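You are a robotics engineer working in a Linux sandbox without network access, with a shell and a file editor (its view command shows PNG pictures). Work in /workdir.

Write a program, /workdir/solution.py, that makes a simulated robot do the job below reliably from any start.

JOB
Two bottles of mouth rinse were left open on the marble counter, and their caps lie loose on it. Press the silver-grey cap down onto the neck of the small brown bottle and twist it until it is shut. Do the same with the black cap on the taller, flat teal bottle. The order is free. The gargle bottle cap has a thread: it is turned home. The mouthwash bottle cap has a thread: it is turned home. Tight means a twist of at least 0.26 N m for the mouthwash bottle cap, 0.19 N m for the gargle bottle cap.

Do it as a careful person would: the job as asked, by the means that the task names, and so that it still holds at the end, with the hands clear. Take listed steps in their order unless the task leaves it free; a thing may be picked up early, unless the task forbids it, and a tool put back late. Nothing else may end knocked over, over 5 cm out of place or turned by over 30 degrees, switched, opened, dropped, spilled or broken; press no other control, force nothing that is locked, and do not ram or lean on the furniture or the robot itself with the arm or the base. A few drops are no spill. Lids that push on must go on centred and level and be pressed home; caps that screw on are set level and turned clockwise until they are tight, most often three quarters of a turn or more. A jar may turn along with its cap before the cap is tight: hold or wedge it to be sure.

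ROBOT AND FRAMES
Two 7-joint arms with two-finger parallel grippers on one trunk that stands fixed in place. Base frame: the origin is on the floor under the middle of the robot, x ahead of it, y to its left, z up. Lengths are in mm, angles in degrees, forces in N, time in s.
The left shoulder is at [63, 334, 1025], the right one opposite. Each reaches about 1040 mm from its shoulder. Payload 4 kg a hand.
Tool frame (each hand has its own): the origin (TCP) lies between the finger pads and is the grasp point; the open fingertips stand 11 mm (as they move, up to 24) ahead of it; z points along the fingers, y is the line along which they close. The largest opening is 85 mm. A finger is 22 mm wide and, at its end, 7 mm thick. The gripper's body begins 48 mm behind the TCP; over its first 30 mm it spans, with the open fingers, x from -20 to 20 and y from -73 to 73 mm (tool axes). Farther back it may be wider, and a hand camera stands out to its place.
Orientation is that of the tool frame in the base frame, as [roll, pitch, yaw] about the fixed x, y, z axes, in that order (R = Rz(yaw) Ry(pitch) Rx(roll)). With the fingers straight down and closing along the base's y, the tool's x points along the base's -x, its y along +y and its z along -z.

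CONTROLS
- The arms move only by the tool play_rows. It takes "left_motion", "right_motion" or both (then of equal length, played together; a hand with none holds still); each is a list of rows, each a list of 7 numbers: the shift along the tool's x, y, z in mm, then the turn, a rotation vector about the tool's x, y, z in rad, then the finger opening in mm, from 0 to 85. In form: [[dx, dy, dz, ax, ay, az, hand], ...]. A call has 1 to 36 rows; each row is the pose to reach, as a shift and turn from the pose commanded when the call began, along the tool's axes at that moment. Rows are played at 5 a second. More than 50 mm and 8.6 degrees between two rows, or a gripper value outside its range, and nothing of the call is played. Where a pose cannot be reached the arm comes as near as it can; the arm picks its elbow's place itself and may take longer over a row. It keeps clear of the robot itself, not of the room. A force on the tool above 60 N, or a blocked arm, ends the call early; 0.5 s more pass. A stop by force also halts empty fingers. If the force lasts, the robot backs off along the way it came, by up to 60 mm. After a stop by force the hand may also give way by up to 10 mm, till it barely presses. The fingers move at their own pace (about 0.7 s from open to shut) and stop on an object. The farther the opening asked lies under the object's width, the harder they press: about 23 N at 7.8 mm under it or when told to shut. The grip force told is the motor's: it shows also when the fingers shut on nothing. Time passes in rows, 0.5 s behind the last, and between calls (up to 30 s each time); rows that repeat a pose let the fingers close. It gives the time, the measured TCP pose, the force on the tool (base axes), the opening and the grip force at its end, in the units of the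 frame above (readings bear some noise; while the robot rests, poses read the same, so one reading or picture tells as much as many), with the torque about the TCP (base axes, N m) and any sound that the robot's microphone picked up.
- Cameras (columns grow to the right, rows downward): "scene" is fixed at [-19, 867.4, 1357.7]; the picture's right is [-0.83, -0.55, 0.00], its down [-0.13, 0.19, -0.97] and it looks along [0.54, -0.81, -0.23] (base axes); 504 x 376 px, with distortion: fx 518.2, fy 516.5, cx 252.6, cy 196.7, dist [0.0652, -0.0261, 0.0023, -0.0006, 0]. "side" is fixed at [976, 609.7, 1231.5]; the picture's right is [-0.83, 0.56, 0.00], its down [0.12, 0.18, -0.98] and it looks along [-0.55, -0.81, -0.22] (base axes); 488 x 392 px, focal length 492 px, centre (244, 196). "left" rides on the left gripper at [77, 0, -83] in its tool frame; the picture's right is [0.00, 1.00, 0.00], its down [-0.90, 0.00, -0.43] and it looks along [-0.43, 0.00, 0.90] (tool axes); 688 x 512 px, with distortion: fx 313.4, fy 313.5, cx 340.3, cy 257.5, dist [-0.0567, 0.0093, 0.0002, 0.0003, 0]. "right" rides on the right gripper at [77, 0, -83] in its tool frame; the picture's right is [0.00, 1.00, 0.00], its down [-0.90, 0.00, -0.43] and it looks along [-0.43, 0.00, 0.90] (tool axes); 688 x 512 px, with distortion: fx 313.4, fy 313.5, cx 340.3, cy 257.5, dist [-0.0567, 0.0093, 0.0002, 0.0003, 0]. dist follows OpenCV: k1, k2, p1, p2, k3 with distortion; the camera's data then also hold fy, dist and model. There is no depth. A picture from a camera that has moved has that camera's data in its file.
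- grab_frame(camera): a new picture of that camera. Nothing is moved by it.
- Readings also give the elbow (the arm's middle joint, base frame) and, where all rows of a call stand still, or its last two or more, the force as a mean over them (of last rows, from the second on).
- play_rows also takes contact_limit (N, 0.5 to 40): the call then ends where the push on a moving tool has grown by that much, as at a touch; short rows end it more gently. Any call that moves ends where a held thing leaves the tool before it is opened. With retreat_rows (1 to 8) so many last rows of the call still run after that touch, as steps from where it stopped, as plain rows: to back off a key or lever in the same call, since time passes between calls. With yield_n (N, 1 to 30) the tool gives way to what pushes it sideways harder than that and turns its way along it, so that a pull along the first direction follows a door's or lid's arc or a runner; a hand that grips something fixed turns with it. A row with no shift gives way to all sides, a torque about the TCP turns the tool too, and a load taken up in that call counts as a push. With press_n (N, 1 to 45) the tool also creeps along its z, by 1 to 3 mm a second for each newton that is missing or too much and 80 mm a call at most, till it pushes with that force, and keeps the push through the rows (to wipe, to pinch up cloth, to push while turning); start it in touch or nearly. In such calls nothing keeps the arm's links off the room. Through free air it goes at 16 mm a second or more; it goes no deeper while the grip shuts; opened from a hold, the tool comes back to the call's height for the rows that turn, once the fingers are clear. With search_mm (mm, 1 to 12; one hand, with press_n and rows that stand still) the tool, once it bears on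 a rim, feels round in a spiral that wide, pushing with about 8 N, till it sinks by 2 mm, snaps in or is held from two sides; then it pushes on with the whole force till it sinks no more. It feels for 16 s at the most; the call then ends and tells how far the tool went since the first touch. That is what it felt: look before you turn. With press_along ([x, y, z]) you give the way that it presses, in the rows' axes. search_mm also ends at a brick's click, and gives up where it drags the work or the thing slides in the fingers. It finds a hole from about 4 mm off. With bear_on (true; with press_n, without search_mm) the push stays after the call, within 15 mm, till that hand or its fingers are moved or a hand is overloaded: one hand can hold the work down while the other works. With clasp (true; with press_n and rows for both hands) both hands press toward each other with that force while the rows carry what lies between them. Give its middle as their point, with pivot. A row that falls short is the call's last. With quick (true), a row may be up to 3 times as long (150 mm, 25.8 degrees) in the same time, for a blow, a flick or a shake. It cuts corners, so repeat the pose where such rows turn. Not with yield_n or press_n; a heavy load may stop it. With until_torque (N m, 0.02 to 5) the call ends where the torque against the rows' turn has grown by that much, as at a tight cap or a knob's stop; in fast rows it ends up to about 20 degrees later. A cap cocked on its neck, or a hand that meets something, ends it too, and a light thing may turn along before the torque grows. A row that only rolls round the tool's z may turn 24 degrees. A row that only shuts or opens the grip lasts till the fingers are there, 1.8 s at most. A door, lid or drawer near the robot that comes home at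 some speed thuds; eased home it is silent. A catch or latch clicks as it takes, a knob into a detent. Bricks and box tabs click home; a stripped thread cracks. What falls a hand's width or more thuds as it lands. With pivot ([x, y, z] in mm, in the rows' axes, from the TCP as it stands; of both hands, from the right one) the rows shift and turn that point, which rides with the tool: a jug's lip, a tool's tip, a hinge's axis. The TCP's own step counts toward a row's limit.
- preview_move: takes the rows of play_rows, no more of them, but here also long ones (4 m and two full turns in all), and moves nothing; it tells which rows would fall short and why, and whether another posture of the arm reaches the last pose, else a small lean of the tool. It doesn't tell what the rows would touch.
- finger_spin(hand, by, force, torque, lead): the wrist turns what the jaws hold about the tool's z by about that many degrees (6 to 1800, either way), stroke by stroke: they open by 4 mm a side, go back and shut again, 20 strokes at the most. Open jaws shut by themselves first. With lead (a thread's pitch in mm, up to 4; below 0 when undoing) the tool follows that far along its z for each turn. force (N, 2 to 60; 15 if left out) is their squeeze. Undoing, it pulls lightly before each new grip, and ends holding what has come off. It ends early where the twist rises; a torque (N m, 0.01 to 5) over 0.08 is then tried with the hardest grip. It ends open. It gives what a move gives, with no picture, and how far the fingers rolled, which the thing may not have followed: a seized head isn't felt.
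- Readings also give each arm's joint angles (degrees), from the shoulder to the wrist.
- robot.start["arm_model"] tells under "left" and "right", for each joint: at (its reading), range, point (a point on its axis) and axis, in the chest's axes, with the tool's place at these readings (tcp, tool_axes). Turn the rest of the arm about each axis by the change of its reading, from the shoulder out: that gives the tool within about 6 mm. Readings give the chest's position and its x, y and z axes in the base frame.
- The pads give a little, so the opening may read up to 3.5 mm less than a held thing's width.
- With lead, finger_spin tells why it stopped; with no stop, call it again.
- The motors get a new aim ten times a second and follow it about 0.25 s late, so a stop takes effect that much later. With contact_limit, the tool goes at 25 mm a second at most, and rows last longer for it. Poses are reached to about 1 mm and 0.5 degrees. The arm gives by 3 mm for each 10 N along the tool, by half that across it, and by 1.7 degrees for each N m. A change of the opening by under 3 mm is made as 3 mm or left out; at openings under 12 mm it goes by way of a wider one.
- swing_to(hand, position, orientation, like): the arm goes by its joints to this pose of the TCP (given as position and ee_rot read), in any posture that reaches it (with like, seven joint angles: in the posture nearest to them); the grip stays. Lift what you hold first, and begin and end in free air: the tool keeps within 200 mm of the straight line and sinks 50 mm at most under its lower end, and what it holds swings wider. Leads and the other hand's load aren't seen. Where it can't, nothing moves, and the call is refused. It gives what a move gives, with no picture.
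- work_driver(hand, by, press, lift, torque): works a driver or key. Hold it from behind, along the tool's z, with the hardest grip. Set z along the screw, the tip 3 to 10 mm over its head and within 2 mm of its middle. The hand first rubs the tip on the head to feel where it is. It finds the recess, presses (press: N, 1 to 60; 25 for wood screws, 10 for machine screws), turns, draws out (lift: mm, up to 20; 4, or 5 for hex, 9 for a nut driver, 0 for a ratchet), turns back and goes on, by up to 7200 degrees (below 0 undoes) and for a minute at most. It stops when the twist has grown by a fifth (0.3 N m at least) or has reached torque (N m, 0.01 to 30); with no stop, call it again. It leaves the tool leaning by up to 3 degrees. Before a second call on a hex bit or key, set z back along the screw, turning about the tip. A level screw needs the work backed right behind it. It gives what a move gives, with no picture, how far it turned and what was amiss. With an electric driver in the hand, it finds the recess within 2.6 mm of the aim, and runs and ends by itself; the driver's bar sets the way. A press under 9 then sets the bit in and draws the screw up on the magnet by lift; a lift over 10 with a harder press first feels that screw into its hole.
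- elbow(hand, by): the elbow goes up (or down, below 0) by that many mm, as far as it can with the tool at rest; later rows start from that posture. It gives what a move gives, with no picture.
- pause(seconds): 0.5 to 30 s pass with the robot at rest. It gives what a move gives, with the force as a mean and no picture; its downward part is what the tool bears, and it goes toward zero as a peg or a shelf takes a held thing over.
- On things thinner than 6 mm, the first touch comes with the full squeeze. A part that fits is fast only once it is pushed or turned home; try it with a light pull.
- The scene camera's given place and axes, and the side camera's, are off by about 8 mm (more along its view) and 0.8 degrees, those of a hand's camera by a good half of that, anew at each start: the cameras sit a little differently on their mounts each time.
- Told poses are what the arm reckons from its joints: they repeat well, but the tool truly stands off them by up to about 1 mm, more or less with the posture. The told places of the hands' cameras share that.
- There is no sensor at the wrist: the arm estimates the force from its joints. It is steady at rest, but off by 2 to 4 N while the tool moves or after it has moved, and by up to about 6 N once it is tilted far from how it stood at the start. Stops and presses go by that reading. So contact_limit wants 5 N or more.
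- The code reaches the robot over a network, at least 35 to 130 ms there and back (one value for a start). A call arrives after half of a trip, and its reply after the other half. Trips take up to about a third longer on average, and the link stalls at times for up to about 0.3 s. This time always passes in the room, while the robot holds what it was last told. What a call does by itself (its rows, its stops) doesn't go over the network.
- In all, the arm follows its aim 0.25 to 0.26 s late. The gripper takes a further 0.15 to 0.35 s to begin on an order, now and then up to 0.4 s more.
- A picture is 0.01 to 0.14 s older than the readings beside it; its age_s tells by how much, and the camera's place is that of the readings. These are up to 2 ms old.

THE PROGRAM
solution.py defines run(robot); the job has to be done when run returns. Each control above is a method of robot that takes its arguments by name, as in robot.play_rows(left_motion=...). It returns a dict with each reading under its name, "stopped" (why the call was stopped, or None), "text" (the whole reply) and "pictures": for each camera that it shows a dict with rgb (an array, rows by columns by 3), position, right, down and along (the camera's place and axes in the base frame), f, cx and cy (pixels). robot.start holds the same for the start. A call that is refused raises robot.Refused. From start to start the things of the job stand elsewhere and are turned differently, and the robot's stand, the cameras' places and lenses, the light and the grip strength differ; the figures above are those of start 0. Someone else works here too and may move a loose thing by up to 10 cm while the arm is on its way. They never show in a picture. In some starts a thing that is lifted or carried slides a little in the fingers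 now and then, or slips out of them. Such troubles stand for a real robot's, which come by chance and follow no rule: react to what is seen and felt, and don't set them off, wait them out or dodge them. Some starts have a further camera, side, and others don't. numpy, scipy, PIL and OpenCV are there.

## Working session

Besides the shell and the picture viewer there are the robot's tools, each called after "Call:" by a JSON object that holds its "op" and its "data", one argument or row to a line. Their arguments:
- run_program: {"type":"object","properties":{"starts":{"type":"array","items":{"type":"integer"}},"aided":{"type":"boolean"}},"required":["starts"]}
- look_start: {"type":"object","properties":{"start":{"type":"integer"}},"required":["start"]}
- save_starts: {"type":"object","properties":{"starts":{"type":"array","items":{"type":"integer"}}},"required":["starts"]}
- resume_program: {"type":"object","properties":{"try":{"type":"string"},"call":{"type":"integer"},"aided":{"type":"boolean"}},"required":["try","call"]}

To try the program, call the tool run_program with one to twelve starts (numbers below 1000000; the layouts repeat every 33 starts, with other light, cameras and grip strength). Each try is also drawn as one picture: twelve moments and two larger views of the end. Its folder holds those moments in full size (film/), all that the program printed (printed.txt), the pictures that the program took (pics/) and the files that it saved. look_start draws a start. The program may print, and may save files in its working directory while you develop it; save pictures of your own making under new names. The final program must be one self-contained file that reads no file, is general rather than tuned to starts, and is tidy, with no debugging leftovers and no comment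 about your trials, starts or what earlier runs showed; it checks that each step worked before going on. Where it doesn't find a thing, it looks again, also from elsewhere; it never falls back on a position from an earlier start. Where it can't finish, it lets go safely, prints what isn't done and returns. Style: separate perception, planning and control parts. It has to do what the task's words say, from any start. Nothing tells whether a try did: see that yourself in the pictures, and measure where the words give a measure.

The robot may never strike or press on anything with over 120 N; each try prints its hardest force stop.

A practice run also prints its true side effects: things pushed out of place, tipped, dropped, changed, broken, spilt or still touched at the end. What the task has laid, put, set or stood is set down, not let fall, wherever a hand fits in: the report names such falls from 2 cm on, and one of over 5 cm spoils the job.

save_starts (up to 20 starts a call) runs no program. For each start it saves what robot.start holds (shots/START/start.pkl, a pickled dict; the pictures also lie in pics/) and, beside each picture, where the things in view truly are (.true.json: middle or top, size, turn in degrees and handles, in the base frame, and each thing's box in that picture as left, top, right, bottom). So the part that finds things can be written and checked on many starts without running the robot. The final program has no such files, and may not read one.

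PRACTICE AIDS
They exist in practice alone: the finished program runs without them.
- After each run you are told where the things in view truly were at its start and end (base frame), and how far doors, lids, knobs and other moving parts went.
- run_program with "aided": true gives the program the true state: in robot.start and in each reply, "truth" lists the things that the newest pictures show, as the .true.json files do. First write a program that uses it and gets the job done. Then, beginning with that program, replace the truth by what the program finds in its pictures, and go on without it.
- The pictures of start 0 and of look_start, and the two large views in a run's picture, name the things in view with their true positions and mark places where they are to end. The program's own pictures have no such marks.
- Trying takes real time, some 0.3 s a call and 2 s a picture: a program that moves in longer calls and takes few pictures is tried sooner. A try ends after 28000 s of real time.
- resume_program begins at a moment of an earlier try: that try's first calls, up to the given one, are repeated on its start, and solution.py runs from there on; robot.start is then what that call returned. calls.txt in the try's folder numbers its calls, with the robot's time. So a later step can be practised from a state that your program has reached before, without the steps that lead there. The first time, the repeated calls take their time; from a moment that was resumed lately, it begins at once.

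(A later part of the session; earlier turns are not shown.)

View /workdir/view/a.png

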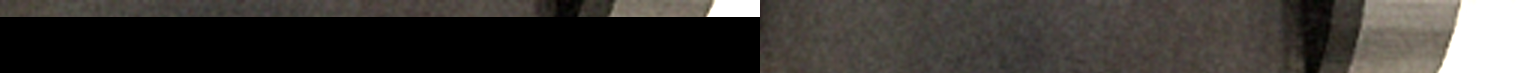

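```bash
cd /workdir; ls; wc -l src/*; ls runs 2>/dev/null | tail -5
```

```text
pics
runs
shots
solution.py
src
start0
tools
view
  230 src/10_models.py
  576 src/20_perception.py
  483 src/30_planning.py
  146 src/40_control.py
  366 src/50_job.py
 1801 total
030_start78
030_start80
030_start82
030_start83
030_start85
```

```bash
cd /workdir; cat src/10_models.py src/20_perception.py
```

```text
"""Screws the loose caps onto the gargle bottle and the mouthwash bottle.

One hand takes a bottle by its body, stands it near the front of the counter, where a hand
that points down can reach it, and holds it there. The other hand fetches the cap, centres it
over the neck as the holding hand's camera sees it, presses it on and turns it tight. The
bottle then goes back to its place.

Parts: models, perception, planning, control, and the job itself. Units: mm, degrees, N, N m.
"""
import itertools
from dataclasses import dataclass, field, replace
from functools import cached_property, lru_cache

import cv2
import numpy as np
from scipy import ndimage, optimize
from scipy.spatial.transform import Rotation

# ======================================================================================
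# Models: the robot, the things of the job, and what is known of the counter
# ======================================================================================

LEFT, RIGHT = "left", "right"
HANDS = (LEFT, RIGHT)
OTHER = {LEFT: RIGHT, RIGHT: LEFT}
SIDE = {LEFT: 1.0, RIGHT: -1.0}
SHOULDER = {hand: np.array([63.0, 334.0 * SIDE[hand], 1025.0]) for hand in HANDS}
UPPER_ARM, FOREARM, WRIST_TO_TCP = 421.0, 314.0, 310.0
WIDE_OPEN = 85.0
UP = np.array([0.0, 0.0, 1.0])


class Trouble(Exception):
    """A step did not work out; the text says what was seen or felt."""


def wrap(angle, period=360.0):
    return (angle + period / 2) % period - period / 2


def unit(vectors):
    return vectors / np.maximum(np.linalg.norm(vectors, axis=-1, keepdims=True), 1e-9)


def level(heading):
    """The horizontal unit vector with this heading."""
    angle = np.radians(heading)
    return np.stack([np.cos(angle), np.sin(angle), np.zeros_like(angle)], axis=-1)


def bearing(vectors):
    return np.degrees(np.arctan2(vectors[..., 1], vectors[..., 0]))


def make_pose(point, heading, pitch):
    """A tool pose: the TCP, then where the fingers point. The camera is on the upper side."""
    return np.array([*point, heading, pitch], dtype=float)


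def shifted(pose, shift):
    return pose + np.array([*shift, 0.0, 0.0])


def tool_axes(poses):
    """The tool's x, y and z axes as the columns of a matrix, for one pose or many."""
    ahead, pitch = level(poses[..., 3]), np.radians(poses[..., 4:5])
    z = ahead * np.cos(pitch) - UP * np.sin(pitch)
    x = ahead * np.sin(pitch) + UP * np.cos(pitch)
    return np.stack([x, np.cross(z, x), z], axis=-1)


@lru_cache(maxsize=None)
def hand_boxes(opening):
    """Boxes around the parts of a hand in its tool frame, as (box, low or high corner, xyz)."""
    half = opening / 2
    tip = 11 + 12.5 * np.sqrt(1 - (opening / WIDE_OPEN) ** 2)
    finger = [((-11, half, -27), (11, half + 8, tip)),
              ((-14, half, -38), (14, half + 18, -20)),
              ((-20, half - 6, -50), (20, 73, -34))]
    mirrored = [((a[0], -b[1], a[2]), (b[0], -a[1], b[2])) for a, b in finger]
    body = [((-20, -73, -95), (20, 73, -48)),
            ((-36, -38, -150), (36, 38, -95)),
            ((-57, -18, -122), (-20, 18, -85)),
            ((36, -25, -125), (97, 25, -84)),
            ((0, -45, -165), (80, 45, -141)),
            ((-44, -44, -355), (44, 44, -150))]
    return np.array(finger + mirrored + body, dtype=float)


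@lru_cache(maxsize=None)
def hand_points(opening):
    """Points on the faces of the hand's boxes."""
    points = []
    for low, high in hand_boxes(opening):
        spacing = max(14.0, min(high - low) / 3)
        ticks = [np.linspace(a, b, int(np.ceil((b - a) / spacing)) + 1) for a, b in zip(low, high)]
        grid = np.stack(np.meshgrid(*ticks), axis=-1).reshape(-1, 3)
        points.append(grid[((grid == low) | (grid == high)).any(axis=1)])
    return np.vstack(points)


@dataclass(frozen=True)
class Shape:
    """An upright thing, by its sections: (height, half length, half width) from the foot up."""
    name: str
    sections: tuple

    @property
    def height(self):
        return self.sections[-1][0]

    @property
    def width(self):
        return 2 * self.sections[0][2]

    @property
    def is_flat(self):
        return self.sections[0][1] > self.sections[0][2]

    def halves(self, heights):
        levels, lengths, widths = np.transpose(self.sections)
        return np.interp(heights, levels, lengths), np.interp(heights, levels, widths)


GARGLE = Shape("gargle bottle", (
    (0, 27, 27), (82, 27, 27), (108, 16.5, 16.5), (108.1, 13, 13), (124, 13, 13)))
MOUTHWASH = Shape("mouthwash bottle", (
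    (0, 40, 21), (157, 40, 21), (190, 16.5, 16.5), (190.1, 13, 13), (206.5, 13, 13)))
GREY_CAP = Shape("gargle bottle cap", ((0, 17, 17), (20, 17, 17)))
BLACK_CAP = Shape("mouthwash bottle cap", ((0, 17, 17), (20, 17, 17)))
CAPS = (GREY_CAP, BLACK_CAP)
CAP_RADIUS, CAP_HEIGHT = 17.0, 20.0


@dataclass(frozen=True)
class Job:
    """`holds` are the ways to hold the bottle for capping, as (pitch, height of the grip, how far
    the axis lies ahead of the TCP): all but level, or the camera is in the capping hand's way."""
    bottle: Shape
    cap: Shape
    holds: tuple
    tight: float


JOBS = (Job(GARGLE, GREY_CAP, holds=((10.0, 56.0, 8.0), (4.0, 69.0, 7.0)), tight=0.19),
        Job(MOUTHWASH, BLACK_CAP, holds=((10.0, 133.0, 9.0), (3.0, 146.0, 9.0)), tight=0.26))
CAP_OF = {job.bottle: job.cap for job in JOBS}


@dataclass(frozen=True, eq=False)
class Thing:
    """A shape that stands somewhere: the middle of its foot, and the heading of its length."""
    shape: Shape
    foot: np.ndarray
    yaw: float = 0.0
    capped: bool = False

    def envelope(self, heights):
        """Half length and half width, with room for a cap on the neck."""
        return np.maximum(self.shape.halves(heights), CAP_RADIUS)

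    @property
    def top(self):
        return self.shape.height + (0.0 if self.shape in CAPS else 4.0)

    @property
    def seated_cap(self):
        """A bottle's cap as it sits on it, with its rim at the neck's foot."""
        return Thing(CAP_OF[self.shape], self.foot + self.shape.sections[-3][0] * UP)

    def distance(self, points):
        local = points - self.foot
        along, across = local @ level(self.yaw), local @ level(self.yaw + 90.0)
        length, width = self.envelope(local[..., 2])
        beside = np.hypot(np.maximum(np.abs(along) - (length - width), 0), across) - width
        above = local[..., 2] - self.top
        return np.where(above > 0, np.hypot(np.maximum(beside, 0), above), beside)

    def points(self):
        """Points on the envelope."""
        heights = np.linspace(0, self.top, int(self.top / 20) + 1)[:, None, None]
        length, width = self.envelope(heights)
        turns = np.arange(15.0, 360.0, 30.0)
        ends = np.sign(np.cos(np.radians(turns)))[:, None] * level(self.yaw)
        around = level(turns + self.yaw) * width + ends * (length - width)
        return (self.foot + around + heights * UP).reshape(-1, 3)


class Clutter:
    """Whatever else stands on the counter, as heights over a grid."""
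    CELL = 6.0
    LAYERS = 56

    def __init__(self, corner, heights):
        self.corner, self.heights = np.asarray(corner, dtype=float), heights

    @cached_property
    def field(self):
        free = (np.arange(self.LAYERS) + 0.5) * self.CELL > self.heights[..., None]
        free[-1] = False
        return (ndimage.distance_transform_edt(free).astype(np.float32) - 0.5) * self.CELL

    def distance(self, points):
        cells = np.floor((points - self.corner) / self.CELL).astype(int)
        inside = np.clip(cells, 0, np.array(self.field.shape) - 1)
        beyond = np.linalg.norm(cells - inside, axis=-1) * self.CELL
        return np.hypot(np.maximum(self.field[tuple(np.moveaxis(inside, -1, 0))], 0), beyond)


@dataclass(frozen=True, eq=False)
class World:
    """The counter's top and front edge, the clutter, the things of the job by their shape, and
    the grip poses that haven't worked out."""
    top: float
    edge: float
    clutter: Clutter
    things: dict = field(default_factory=dict)
    failed: tuple = ()

    def with_thing(self, thing):
        return replace(self, things={**self.things, thing.shape: thing})

    def without(self, shape):
        return replace(self, things={s: t for s, t in self.things.items() if s != shape})

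    def levelled(self, top):
        """The same world, with a better measure of the counter's height."""
        return replace(self, top=top, things={shape: replace(thing, foot=np.append(thing.foot[:2], top))
                                              for shape, thing in self.things.items()})


# ======================================================================================
# Perception: the hand cameras' true mounts, the counter, the things and the clutter
# ======================================================================================

FINEST_BLUR = 0.8      # in pixels


def blur(image, sigma):
    return cv2.GaussianBlur(image, (0, 0), sigma)


def lookup(image, pixels):
    """The image's values at pixels, which may have any leading shape."""
    flat = np.ascontiguousarray(pixels, dtype=np.float32).reshape(-1, 2)
    padded = np.vstack([flat, np.zeros((1024 - len(flat) % 1024, 2), np.float32)]).reshape(-1, 1024, 2)
    values = cv2.remap(image, padded, None, cv2.INTER_LINEAR, borderMode=cv2.BORDER_CONSTANT)
    return values.reshape(-1, *image.shape[2:])[:len(flat)].reshape(*pixels.shape[:-1], *image.shape[2:])


def ramp(values, zero, one):
    return np.clip((values - zero) / (one - zero), 0, 1)


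def grid_of(*ticks):
    return np.stack(np.meshgrid(*ticks, indexing="ij"), axis=-1)


class Camera:
    """A lens at a place; the columns of `axes` are the picture's right, down and along."""

    def __init__(self, picture, position, axes):
        self.position, self.axes = position, axes
        self.focal = np.array([picture["f"], picture.get("fy", picture["f"])], dtype=float)
        self.centre = np.array([picture["cx"], picture["cy"]], dtype=float)
        self.distortion = np.array(picture.get("dist", np.zeros(5)), dtype=float)

    def flatten(self, points):
        """Points on the plane one unit ahead of the lens, kept within a wide cone."""
        local = (points - self.position) @ self.axes
        return np.clip(local[..., :2] / np.maximum(local[..., 2:], 1e-3), -2.5, 2.5)

    def project(self, points):
        flat = self.flatten(points)
        x, y = flat[..., 0], flat[..., 1]
        k1, k2, p1, p2, k3 = self.distortion
        r2 = np.minimum(x * x + y * y, 2.6)
        radial = 1 + r2 * (k1 + r2 * (k2 + r2 * k3))
        bent = np.stack([x * radial + 2 * p1 * x * y + p2 * (r2 + 2 * x * x),
                         y * radial + 2 * p2 * x * y + p1 * (r2 + 2 * y * y)], axis=-1)
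        return bent * self.focal + self.centre

    def bearings(self, pixels):
        """Unit rays through pixels, in the camera's axes."""
        flat = ((pixels - self.centre) / self.focal).reshape(-1, 1, 2)
        flat = cv2.undistortPoints(flat, np.eye(3), self.distortion).reshape(-1, 2)
        return unit(np.column_stack([flat, np.ones(len(flat))]))


class View:
    """A picture from a hand, with the tool's place and the fingers' opening at that time."""

    def __init__(self, hand, picture, position, axes, opening):
        self.hand, self.picture, self.opening = hand, picture, opening
        self.tool_position, self.tool_axes = position, axes
        self.rgb = np.ascontiguousarray(picture["rgb"])
        told = Rotation.from_matrix(np.column_stack([picture[key] for key in ("right", "down", "along")]))
        self.told_mount = axes.T @ (np.asarray(picture["position"]) - position), axes.T @ told.as_matrix()
        self.mount(*self.told_mount)

    def mount(self, position, axes):
        """Places the camera by its mount, given in the tool frame."""
        self.camera = Camera(self.picture, self.tool_position + self.tool_axes @ position, self.tool_axes @ axes)
        self.open_sight = np.ones(self.rgb.shape[:2], np.float32)
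        for low, high in hand_boxes(round(min(self.opening, WIDE_OPEN)))[:7]:
            corners = grid_of(*np.linspace(low, high, 5).T) @ self.tool_axes.T + self.tool_position
            self.cover(self.open_sight, corners, 3)

    def cover(self, mask, points, border):
        """Clears a mask where a convex thing shows, with a border in pixels."""
        points = points.reshape(-1, 3)
        points = points[(points - self.camera.position) @ self.camera.axes[:, 2] > 5]
        if len(points):
            hull = cv2.convexHull(np.round(self.camera.project(points)).astype(np.int32))
            cv2.fillConvexPoly(mask, hull, 0)
            cv2.polylines(mask, [hull], True, 0, 2 * border + 1)

    def sees(self, points):
        return lookup(self.open_sight, self.camera.project(points)) > 0.99

    def balance(self, white):
        """Sets up brightness and tint, relative to the counter's colour."""
        logs = np.log((blur(self.rgb.astype(np.float32), 0.8) + 8) / np.float32(white + 8))
        self.bright = np.exp(logs.mean(axis=2))
        self.red, self.blue = logs[..., 0] - logs[..., 1], logs[..., 2] - logs[..., 1]
        self._shape, self._tint, self._slopes = None, None, {}

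    def tint(self, shape):
        """How much each pixel has of a shape's colour. What is derived is kept for one shape at a time."""
        if shape != self._shape:
            self._shape, self._tint, self._slopes = shape, LOOKS[shape].tint(self).astype(np.float32), {}
        return self._tint

    def steps(self, points, normals, shape, sigma):
        """The steps of three shades and of a shape's tint across an edge, at its points."""
        tint, stride = self.tint(shape), round(sigma / FINEST_BLUR)
        if sigma not in self._slopes:
            shades = [self.bright, 2 * self.bright * self.red, 2 * self.bright * self.blue, tint]
            smooth = blur(np.dstack(shades), sigma)
            self._slopes[sigma] = [
                cv2.Sobel(smooth, cv2.CV_32F, *order, scale=np.hypot(sigma, 1.0) * 2.5 / 8)[::stride, ::stride].copy()
                for order in ((1, 0), (0, 1))]
        pixels = self.camera.project(points) / stride
        across, down = (lookup(slope, pixels) for slope in self._slopes[sigma])
        return across * normals[:, :1] + down * normals[:, 1:]

    def sharpness(self, points, normals, shape, sigma):
        """How well an edge shows, from 0 to 1: a faint edge all along beats a few strong bits."""
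        steps = np.linalg.norm(self.steps(points, normals, shape, sigma)[..., :3], axis=-1)
        return (steps / (steps + 0.1)).sum(axis=-1) / (len(normals) + 20)


# ---- calibration ----

def pad_edges():
    """Points on the edges of the open finger pads (tool frame), and the ways to their dark sides."""
    lines = [((-11, 42.5, -20), (-11, 42.5, 5), (1, 0, 0), 12),
             ((-6, 42.5, 11.7), (6, 42.5, 11.7), (0, 0, -1), 6),
             ((11, 43.8, -23), (11, 43.8, 4), (0, -1, 0), 12),
             ((10.3, 43.4, 9.6), (10.3, 47.5, 9.6), (0, 0, -1), 6)]
< truncated lines 361-527 >
...g.capped:
        return parts
    body, neck, *others = parts
    return body, tuple((neck[0][0] + height, *halves) for height, *halves in CAP_SIDE), *others


def solid(thing, sections):
    """Points round the sections of a part."""
    heights, lengths, widths = np.transpose(sections)[..., None]
    power = np.where(lengths > widths, 2 / SQUARENESS, 1.0)
    turns = np.radians(np.arange(0.0, 360.0, 4.0))
    along, across = (np.sign(wave(turns)) * np.abs(wave(turns)) ** power for wave in (np.cos, np.sin))
    return (thing.foot + (lengths * along)[..., None] * level(thing.yaw) + heights[..., None] * UP
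            + (widths * across)[..., None] * level(thing.yaw + 90.0)).reshape(-1, 3)


def contour(camera, points):
    """Evenly spaced points on a convex part's outline, and their outward normals in the picture."""
    flat = camera.flatten(points)
    hull = cv2.convexHull(flat.astype(np.float32), returnPoints=False)[:, 0]
    hull = np.append(hull, hull[0])
    run = np.append(0, np.cumsum(np.linalg.norm(np.diff(flat[hull], axis=0), axis=1)))
    count = int(np.clip(run[-1] * camera.focal[0] / 3, 40, 130))
    marks = np.linspace(0, run[-1], count, endpoint=False)
    here, ahead = (np.column_stack([np.interp(marks + lead, run, axis) for axis in points[hull].T])
                   for lead in (0.0, 1e-4))
    return here, unit(camera.project(ahead) - camera.project(here))[:, ::-1] * (1, -1)


def outline(view, thing, parts):
    """The edges of a thing's parts that a view shows: points and normals."""
    camera, found = view.camera, []
    for part in parts:
        points, normals = contour(camera, solid(thing, part))
        shown = view.sees(points)
        for other in () if LOOKS[thing.shape].overlaid else set(parts) - {part}:
            hull = cv2.convexHull(camera.project(solid(thing, other)).astype(np.float32))
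            shown &= [cv2.pointPolygonTest(hull, tuple(pixel), True) < 1 for pixel in camera.project(points)]
        found.append((points[shown], normals[shown]))
    return [np.vstack(column) for column in zip(*found)]


def edge_scores(view, thing, shifts, step):
    """How well a view bears the thing's outline out, with the thing moved by each shift.
    `step` is the spacing of the shifts: the wider, the more blur, and the more the colour counts."""
    pixels_per_mm = view.camera.focal[0] / np.linalg.norm(thing.foot + thing.top / 2 * UP - view.camera.position)
    sigma = 2.0 ** np.clip(np.round(np.log2(0.5 * step * pixels_per_mm)), 0, 3) * FINEST_BLUR
    points, normals = outline(view, thing, parts_of(thing))
    scores = view.sharpness(points + shifts[:, None], normals, thing.shape, sigma)
    if step > 0.9:
        points, normals = outline(view, thing, [LOOKS[thing.shape].patch])
        fading = -view.steps(points + shifts[:, None], normals, thing.shape, sigma)[..., 3]
        scores += (step / 4) ** 2 * fading.sum(axis=1) / (len(points) + 20)
    return scores


def fit(views, thing, step, count, rise=0.0, turn=0.0):
    """Moves a thing to where its outline lies on the pictures' edges, from coarse to fine: by about
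    `count` steps across the counter, `rise` up or down and `turn` in yaw. Also returns the score."""
    height = thing.foot[2]
    turns = np.arange(-turn, turn + 1, 10.0) if turn and thing.shape.is_flat else np.zeros(1)
    lifting = False
    while step > 0.15:
        ticks = np.arange(-count, count + 1) * step
        lifts = ticks[(np.abs(thing.foot[2] + ticks - height) <= rise) & lifting | (ticks == 0)]
        shifts = grid_of(ticks, ticks, lifts).reshape(-1, 3)
        tries = [replace(thing, yaw=thing.yaw + angle) for angle in turns]
        scores = np.array([sum(edge_scores(view, turned, shifts, step) for view in views) for turned in tries])
        best_try, best_shift = np.unravel_index(scores.argmax(), scores.shape)
        thing = replace(tries[best_try], foot=thing.foot + shifts[best_shift])
        step, count, lifting = step / 2, 4 if rise else 3, True
        turns = np.linspace(-4, 4, 5) * step if len(turns) > 1 else turns
    return thing, scores.max() / len(views)


def colour_support(views, thing):
    """How much more of the thing's colour there is just inside its patch's outline than outside."""
    gains = []
    for view in views:
        points, normals = outline(view, thing, [LOOKS[thing.shape].patch])
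        pixels = view.camera.project(points)
        gap = 4.0 * view.camera.focal[0] / np.linalg.norm(points - view.camera.position, axis=1, keepdims=True)
        inside, outside = (lookup(view.tint(thing.shape), pixels + side * gap * normals) for side in (-1, 1))
        gains.append(inside - outside)
    gains = np.concatenate(gains)
    return gains.sum() / (len(gains) + 10)


def share_in_sight(view, thing):
    return view.sees(solid(thing, LOOKS[thing.shape].patch)).mean()


def colour_peaks(views, shape, top, edge):
    """The few places on the counter where the pictures agree best on a shape's colour."""
    feet = grid_of(edge + np.arange(0.0, 380.0, 5.0), np.arange(-420.0, 421.0, 5.0), [top])[:, :, 0]
    height = LOOKS[shape].patch[-1][0] - 4.0
    ring = level(np.arange(0.0, 360.0, 45.0))
    scores, counts = np.zeros((2, *feet.shape[:2]))
    for view in views:
        core, around = (lookup(view.tint(shape), view.camera.project(
            feet[:, :, None] + height * UP + radius * ring)).mean(axis=-1) for radius in (8.0, shape.width))
        shown = view.sees(feet + height * UP)
        scores += shown * (core - 0.7 * around)
        counts += shown
    scores = blur(scores / (counts + 1.0), 1.0)
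    peaks = np.argwhere((scores == ndimage.maximum_filter(scores, 9)) & (scores > 0.12))
    return [feet[tuple(peak)] for peak in sorted(peaks, key=lambda peak: -scores[tuple(peak)])[:3]]


# ---- a cap in the fingers ----

PAD_FACE = np.array([0.6, 5.55])      # its edges, outward from the gripping face


def find_fingers(view, other, shape):
    """Where a view shows the TCP of the other hand, which is shut on a cap: by the light, crisp
    side faces of its pads. This leaves the errors of both arms' told poses out."""
    facing = np.sign((view.camera.position - other.tool_position) @ other.tool_axes[:, 0])
    sides = (other.opening / 2 + PAD_FACE[:, None]) * (1, -1)
    lines = grid_of([11 * facing], sides.ravel(), np.arange(4.0, 19.0))[0].reshape(-1, 3)
    points = lines @ other.tool_axes.T + other.tool_position
    points = points[view.sees(points)]
    normals = unit(view.camera.project(points + other.tool_axes[:, 2]) - view.camera.project(points))[:, ::-1] * (1, -1)
    shift = np.zeros(3)
    for span, sigma in ((3.5, 1.6), (0.7, 0.8)):
        ticks = np.linspace(-span, span, 25)
        shifts = shift + grid_of(ticks, ticks, [0.0]).reshape(-1, 3)
        shift = shifts[view.sharpness(points + shifts[:, None], normals, shape, sigma).argmax()]
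    return other.tool_position + shift


def find_held_cap(views, tcps, shape, below):
    """From the TCP, which each view has at its own place, to the middle of a held cap's rim, and
    how well the cap shows. The jaws keep it midway; `below` is where it is expected."""
    x_axis, offset = views[-1].tool_axes[:, 0], -below * UP
    for span, sigma in ((10.0, 1.6), (1.2, 0.8)):
        ticks = np.linspace(-span, span, 31)
        shifts = grid_of(ticks, ticks).reshape(-1, 2) @ np.array([x_axis, UP])
        scores = 0.0
        for view, tcp in zip(views, tcps):
            points, normals = contour(view.camera, solid(Thing(shape, tcp + offset), CAP_SIDE))
            arcs = np.abs(normals[:, 1]) > 0.6
            arcs &= (normals[:, 1] > 0) | (view is views[-1])
            scores = scores + view.sharpness(points[arcs] + shifts[:, None], normals[arcs], shape, sigma)
        offset = offset + shifts[scores.argmax()]
    return offset, scores.max() / len(views)


# ---- the clutter ----

MAP_STEP = 2.0
UNKNOWN_HEIGHT = 260.0
WORK_DEPTH, WORK_FLANK = 350.0, 180.0      # the work area: from the edge, and beside the things


def survey_plane(views, things, plane):
    """For each view: where it has the plane in sight, where the things of the job hide it, and
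    where it shows the marble's colour."""
    masks = []
    for view in views:
        pixels, free = view.camera.project(plane), np.ones_like(view.open_sight)
        for thing in things:
            view.cover(free, thing.points(), 4)
        bright, red, blue, free = (lookup(image, pixels) for image in (view.bright, view.red, view.blue, free))
        shown, plain = view.sees(plane), (bright > 0.5) & (np.hypot(red, blue) < 0.08)
        masks.append((shown, shown & (free < 0.99), shown & (free >= 0.99) & plain))
    return np.swapaxes(masks, 0, 1)


def map_clutter(views, things, top, edge, flanks):
    """Where most views show another colour than the marble's, something stands, as high as the
    lowest point through which a camera sees the counter. White things don't show that way, so
    all that lies outside the work area counts as taken."""
    plane = grid_of(edge + np.arange(1.0, 500.0, MAP_STEP), np.arange(-659.0, 660.0, MAP_STEP), [top])[:, :, 0]
    shown, hidden, plain = survey_plane(views, things, plane)
    coloured = (shown & ~hidden & ~plain).sum(axis=0) > 2.5 * plain.sum(axis=0) + 0.4 * hidden.sum(axis=0)
    coloured &= plane[..., 0] > edge + 12
    for thing in things:
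        coloured &= thing.distance(plane) > 10.0
    coloured = ndimage.binary_dilation(ndimage.binary_erosion(coloured, iterations=4), iterations=5)
    spacing = int(Clutter.CELL / MAP_STEP)
    feet, taken = plane[1::spacing, 1::spacing], coloured[1::spacing, 1::spacing]
    heights = UNKNOWN_HEIGHT * taken
    for view, bare in zip(views, (plain & ~coloured).astype(np.float32)):
        eye = view.camera.position
        for height in np.arange(Clutter.CELL, min(UNKNOWN_HEIGHT, eye[2] - top - 40), Clutter.CELL):
            hits = eye + (feet + height * UP - eye) * (eye[2] - top) / (eye[2] - top - height)
            clear = lookup(bare, ((hits - plane[0, 0]) / MAP_STEP)[..., 1::-1]) > 0.99
            heights[clear] = np.minimum(heights[clear], height)
    heights = ndimage.maximum_filter(heights, 5) * taken
    outside = (feet[..., 0] > edge + WORK_DEPTH) | (feet[..., 1] < flanks[0]) | (feet[..., 1] > flanks[1])
    heights[outside] = UNKNOWN_HEIGHT
    front = 25
    return Clutter(plane[0, 0] - (1 + front * Clutter.CELL, 1, 0), np.pad(heights, ((front, 0), (0, 0))))


# ---- all of it together ----

CLEAR_OUTLINE = 0.32       # the least edge score of a thing that is really there
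TRACKING_REACH = 25.0


class Eyes:
    """Tells from the hands' pictures where things are. The first survey sets it up."""

    def __init__(self):
        self.mounts = self.whites = self.plane = self.edge = self.flanks = None

    def set_up(self, views):
        self.mounts, spots = calibrate(views)
        self.plane, self.edge = find_counter(views, spots)
        self.whites = {hand: counter_colour([view for view in views if view.hand == hand], self.plane, self.edge)
                       for hand in HANDS}

    def prepare(self, view):
        view.mount(*self.mounts[view.hand])
        view.balance(self.whites[view.hand])
        return view

    def search(self, views, shape):
        """The thing of this shape that stands on the counter, or None."""
        fits = [fit(views, Thing(shape, foot, capped=capped), 4.0, 3 if shape in CAPS else 7, turn=90.0)
                for foot in colour_peaks(views, shape, self.plane, self.edge) for capped in {False, shape not in CAPS}]
        supports = [colour_support(views, thing) * (score > CLEAR_OUTLINE) for thing, score in fits]
        if supports and max(supports) > LOOKS[shape].telling:
            return fits[np.argmax(supports)][0]
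        return None

    def survey(self, views, before):
        """The world as both hands' pictures show it. `before` is the last one, if there is one:
        it has the better measure of the counter's height, and the turns that don't show."""
        if self.whites is None:
            self.set_up(views)
        views, things = [self.prepare(view) for view in views], []
        for job in JOBS:
            bottle = self.search(views, job.bottle)
            if bottle:
                capped = bool(colour_support(views, bottle.seated_cap) > 0.3)
                bottle, _ = fit(views, replace(bottle, capped=capped), 1.4, 3, turn=10.0)
            things += filter(None, (bottle, None if bottle and bottle.capped else self.search(views, job.cap)))
        if not things:
            raise Trouble("neither bottles nor caps show")
        sides = [thing.foot[1] for thing in things]
        flanks = self.flanks or (min(sides) - WORK_FLANK, max(sides) + WORK_FLANK)
        if len(things) == 2 * len(JOBS):
            self.flanks = flanks
        world = World(self.plane, self.edge, map_clutter(views, things, self.plane, self.edge, flanks))
        for thing in things:
            known = before.things.get(thing.shape, thing) if before else thing
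            yaw = known.yaw + thing.shape.is_flat * wrap(thing.yaw - known.yaw, 180)
            world = world.with_thing(replace(thing, yaw=yaw))
        return replace(world.levelled(before.top), failed=before.failed) if before else world

    @staticmethod
    def track(view, thing, close):
        """The thing near where it is expected, or None. From close by, a bottle's height shows, too.
        One picture tells little of the distance, so the expected place wins in case of doubt."""
        rise = 4.0 if close and thing.shape not in CAPS else 0.0
        found = []
        for step, count in ((4.0, 5), (1.6, 12), (1.3, 3)):
            seen, score = fit([view], thing, step, count, rise, turn=10.0)
            coloured = [seen, seen.seated_cap] if seen.capped else [seen]
            support = max(colour_support([view], part) for part in coloured)
            moved = np.linalg.norm(seen.foot - thing.foot)
            if score > CLEAR_OUTLINE and support >= 0.1 * share_in_sight(view, thing) and moved < TRACKING_REACH:
                found.append((score + 0.1 * support - 0.004 * moved, seen))
        return max(found, key=lambda merit_and_thing: merit_and_thing[0])[1] if found else None

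    def has_gone(self, view, thing):
        """Whether a view has a thing's place in sight, and doesn't show it there."""
        return share_in_sight(view, thing) > 0.8 and self.track(view, thing, close=False) is None

    @staticmethod
    def held_cap(holder_view, capper_view, shape, below):
        """The middle of a held cap's rim as the holder sees it, and the way to there from the TCP."""
        tcp = find_fingers(holder_view, capper_view, shape)
        offset, score = find_held_cap([holder_view, capper_view], [tcp, capper_view.tool_position], shape, below)
        if score < 0.25:
            raise Trouble(f"the {shape.name} doesn't show in the fingers")
        return tcp + offset, offset
```

```bash
cd /workdir; sed -n 125,300p src/20_perception.py
```

```text
def pad_edges():
    """Points on the edges of the open finger pads (tool frame), and the ways to their dark sides."""
    lines = [((-11, 42.5, -20), (-11, 42.5, 5), (1, 0, 0), 12),
             ((-6, 42.5, 11.7), (6, 42.5, 11.7), (0, 0, -1), 6),
             ((11, 43.8, -23), (11, 43.8, 4), (0, -1, 0), 12),
             ((10.3, 43.4, 9.6), (10.3, 47.5, 9.6), (0, 0, -1), 6)]
    points, alongs, darks = (np.vstack(part) for part in zip(*[
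        (np.linspace(a, b, count), np.tile(np.subtract(b, a), (count, 1)), np.tile(dark, (count, 1)))
        for a, b, dark, count in lines]))
    return [np.vstack([part, part * (1, -1, 1)]) for part in (points, alongs, darks)]


def find_pad_edges(views):
    """Where one hand's pictures show the pads' edges: tool points, pixels and edge normals."""
    view = views[0]
    camera = Camera(view.picture, *view.told_mount)
    grey = np.mean([v.rgb.mean(axis=2) for v in views], axis=0)
    points, alongs, darks = pad_edges()
    tangents = unit(camera.project(points + 0.05 * alongs) - camera.project(points))
    normals = tangents[:, ::-1] * (1, -1)
    normals *= np.sign(((camera.project(points) - camera.project(points + darks)) * normals).sum(axis=1))[:, None]

    def rise(image, pixels, reach):
        return lookup(image, pixels + reach * normals) - lookup(image, pixels - reach * normals)

    shift = np.zeros(3)
    for span, sigma in ((18.0, 3.0), (3.0, 1.2), (0.7, 0.7)):
        shifts = shift + grid_of(*[np.linspace(-span, span, 19)] * 3).reshape(-1, 3) @ camera.axes.T
        rises = rise(blur(np.log(grey + 8), sigma), camera.project(points + shifts[:, None]), sigma)
        shift = shifts[np.minimum(rises, 0.6).sum(axis=1).argmax()]
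    offsets = np.linspace(-2.5, 2.5, 51)[:, None, None]
    pixels = camera.project(points + shift) + offsets * normals
    best = rise(blur(grey, 0.7), pixels, 0.7).argmax(axis=0)
    return points, pixels[best, np.arange(len(points))], normals


def match_features(views):
    """Pairs of rays to the same spot, as (first view, second view, rays in the one, in the other)."""
    sift, found = cv2.SIFT_create(2000, contrastThreshold=0.012), []
    for view in views:
        grey = cv2.createCLAHE(2.0, (4, 4)).apply(blur(view.rgb.mean(axis=2), 0.7).astype(np.uint8))
        keys, marks = sift.detectAndCompute(grey, cv2.erode(view.open_sight, np.ones((41, 41))).astype(np.uint8))
        found.append((view.camera.bearings(np.array([key.pt for key in keys])), marks))
    pairs = []
    for a, b in itertools.combinations(range(len(views)), 2):
        matches = [(best.queryIdx, best.trainIdx)
                   for best, second in cv2.BFMatcher().knnMatch(found[a][1], found[b][1], 2)
                   if best.distance < 0.8 * second.distance]
        if matches:
            first, second = np.transpose(matches)
            pairs.append((views[a], views[b], found[a][0][first], found[b][0][second]))
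    return pairs


def ray_misses(a, b, rays_a, rays_b):
    """By how many pixels pairs of rays from two cameras fail to meet."""
    rays_a, rays_b, base = rays_a @ a.axes.T, rays_b @ b.axes.T, unit(b.position - a.position)
    spread_ = np.hypot(*(np.linalg.norm(np.cross(base, rays), axis=1) for rays in (rays_a, rays_b)))
    return a.focal[0] * (np.cross(rays_a, rays_b) @ base) / spread_


def calibrate(views):
    """The cameras' true mounts, from the finger pads and from spots that several pictures share,
    and the points in the room that these spots are."""
    by_hand = {hand: [view for view in views if view.hand == hand] for hand in HANDS}
    pads = {hand: find_pad_edges(by_hand[hand]) for hand in HANDS}
    pairs = []
    for a, b, rays_a, rays_b in match_features(views):
        near = np.abs(ray_misses(a.camera, b.camera, rays_a, rays_b)) < 14
        pairs.append((a, b, rays_a[near], rays_b[near]))

    def mounts_of(errors):
        return {hand: (by_hand[hand][0].told_mount[0] + error[:3],
                       by_hand[hand][0].told_mount[1] @ Rotation.from_rotvec(error[3:], degrees=True).as_matrix())
                for hand, error in zip(HANDS, errors.reshape(2, 6))}

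    def misses(errors):
        mounts = mounts_of(errors)
        cameras = {view: Camera(view.picture, view.tool_position + view.tool_axes @ mounts[view.hand][0],
                                view.tool_axes @ mounts[view.hand][1]) for view in views}
        parts = [ray_misses(cameras[a], cameras[b], *rays) for a, b, *rays in pairs]
        for hand, (points, pixels, normals) in pads.items():
            shown = Camera(by_hand[hand][0].picture, *mounts[hand]).project(points)
            parts.append(np.tile(((shown - pixels) * normals).sum(axis=1), 2))
        return np.concatenate([*parts, errors * np.tile([0.03] * 3 + [0.4] * 3, 2)])

    errors = np.zeros(12)
    for scale in (10.0, 2.0, 0.5):
        errors = optimize.least_squares(misses, errors, loss="cauchy", f_scale=scale).x
    mounts = mounts_of(errors)
    for view in views:
        view.mount(*mounts[view.hand])
    spots = []
    for a, b, rays_a, rays_b in pairs:
        met = np.abs(ray_misses(a.camera, b.camera, rays_a, rays_b)) < 1
        rays_a, rays_b = rays_a[met] @ a.camera.axes.T, rays_b[met] @ b.camera.axes.T
        normal = np.cross(rays_a, rays_b)
        depths = (np.cross(b.camera.position - a.camera.position, rays_b) * normal).sum(1) / (normal ** 2).sum(1)
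        spots.append((a.camera.position + depths[:, None] * rays_a)[np.linalg.norm(normal, axis=1) > 0.25])
    return mounts, np.vstack(spots)


# ---- the counter ----

def find_counter(views, spots):
    """The height of the counter's top and the x of its front edge."""
    heights = spots[(spots[:, 2] > 600) & (spots[:, 2] < 1050), 2]
    if len(heights) < 40:
        raise Trouble("the counter doesn't show")
    top = heights[(np.abs(heights[:, None] - heights) < 2.5).sum(axis=1).argmax()]
    top = np.median(heights[np.abs(heights - top) < 4])
    xs = np.arange(380.0, 720.0, 2.0)
    plane = grid_of(xs, np.arange(-300.0, 301.0, 10.0), [top])[:, :, 0]
    rises = np.zeros(len(xs))
    for view in views:
        grey = blur(np.log(view.rgb.mean(axis=2) + 8), 1.0)
        ahead, behind = (plane + (side, 0, 0) for side in (4, -4))
        rise = lookup(grey, view.camera.project(ahead)) - lookup(grey, view.camera.project(behind))
        rises += (np.clip(rise, -0.3, 0.3) * view.sees(ahead) * view.sees(behind)).sum(axis=1)
    return float(top), float(xs[ndimage.gaussian_filter1d(rises, 1.5).argmax()])


def counter_colour(views, top, edge):
    plane = grid_of(edge + np.arange(15.0, 300.0, 8.0), np.arange(-280.0, 281.0, 8.0), [top]).reshape(-1, 3)
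    return np.median(np.vstack([lookup(view.rgb.astype(np.float32), view.camera.project(plane[view.sees(plane)]))
                                for view in views]), axis=0)


# ---- the things ----

@dataclass(frozen=True)
class Look:
    """How a shape shows: `parts` are convex, given by sections like the shape's own, `patch` is
    a part that has the thing's colour all over, `tint` tells how much each pixel has of it, and
    `telling` is the colour support that tells the thing from all else on the counter."""
    parts: tuple
    patch: tuple
    tint: object
    telling: float
    overlaid: bool = False      # whether one part's outline shows within another's


def neutral(view, most):
    """Grey and black look bluish beside the warm marble."""
    cool = blur(view.blue - view.red, 1.0)
    return ramp(cool, 0.025, 0.055) * ramp(cool, most + 0.06, most)


CAP_SIDE = ((0, 16.7, 16.7), (18.6, 16.7, 16.7), (20, 15.2, 15.2))
CAP_FACE = ((19, 16.4, 16.4),)
GARGLE_BODY = ((1, 26.5, 26.5), (83, 26.5, 26.5), (108.2, 16.9, 16.9))
GARGLE_NECK = ((108.2, 12.5, 12.5), (124, 12.5, 12.5))
MOUTHWASH_BODY = ((0, 38.8, 20.6), (159, 38.8, 20.6), (189.5, 19.3, 9.7))
MOUTHWASH_NECK = ((188.8, 12.9, 12.9), (206, 12.9, 12.9))
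LIQUID = ((99, 38.2, 20.1),)
SQUARENESS = 2.5       # of the flat bottle's section; an ellipse has 2
LOOKS = {
    GARGLE: Look((GARGLE_BODY, GARGLE_NECK), GARGLE_BODY[1:],
                 lambda view: ramp(view.bright, 0.55, 0.4) * ramp(view.red - view.blue, 0.08, 0.2), 0.16),
    MOUTHWASH: Look((MOUTHWASH_BODY, MOUTHWASH_NECK, LIQUID), LIQUID,
                    lambda view: ramp(-view.red, 0.2, 0.55) * ramp(view.blue, 0.06, 0.0), 0.16, overlaid=True),
    GREY_CAP: Look((CAP_SIDE, CAP_FACE), CAP_SIDE,
                   lambda view: neutral(view, 0.12) * ramp(view.bright, 0.28, 0.4) * ramp(view.bright, 1.35, 1.2),
                   0.47, overlaid=True),
    BLACK_CAP: Look((CAP_SIDE,), CAP_SIDE,
                    lambda view: ramp(view.bright, 0.65, 0.4) * ramp(np.hypot(view.red, view.blue), 0.17, 0.11),
                    0.45)}


def parts_of(thing):
    """The parts that show: on a capped bottle, the cap in place of the neck."""
    parts = LOOKS[thing.shape].parts
    if not thing.capped:
        return parts
    body, neck, *others = parts
    return body, tuple((neck[0][0] + height, *halves) for height, *halves in CAP_SIDE), *others
```

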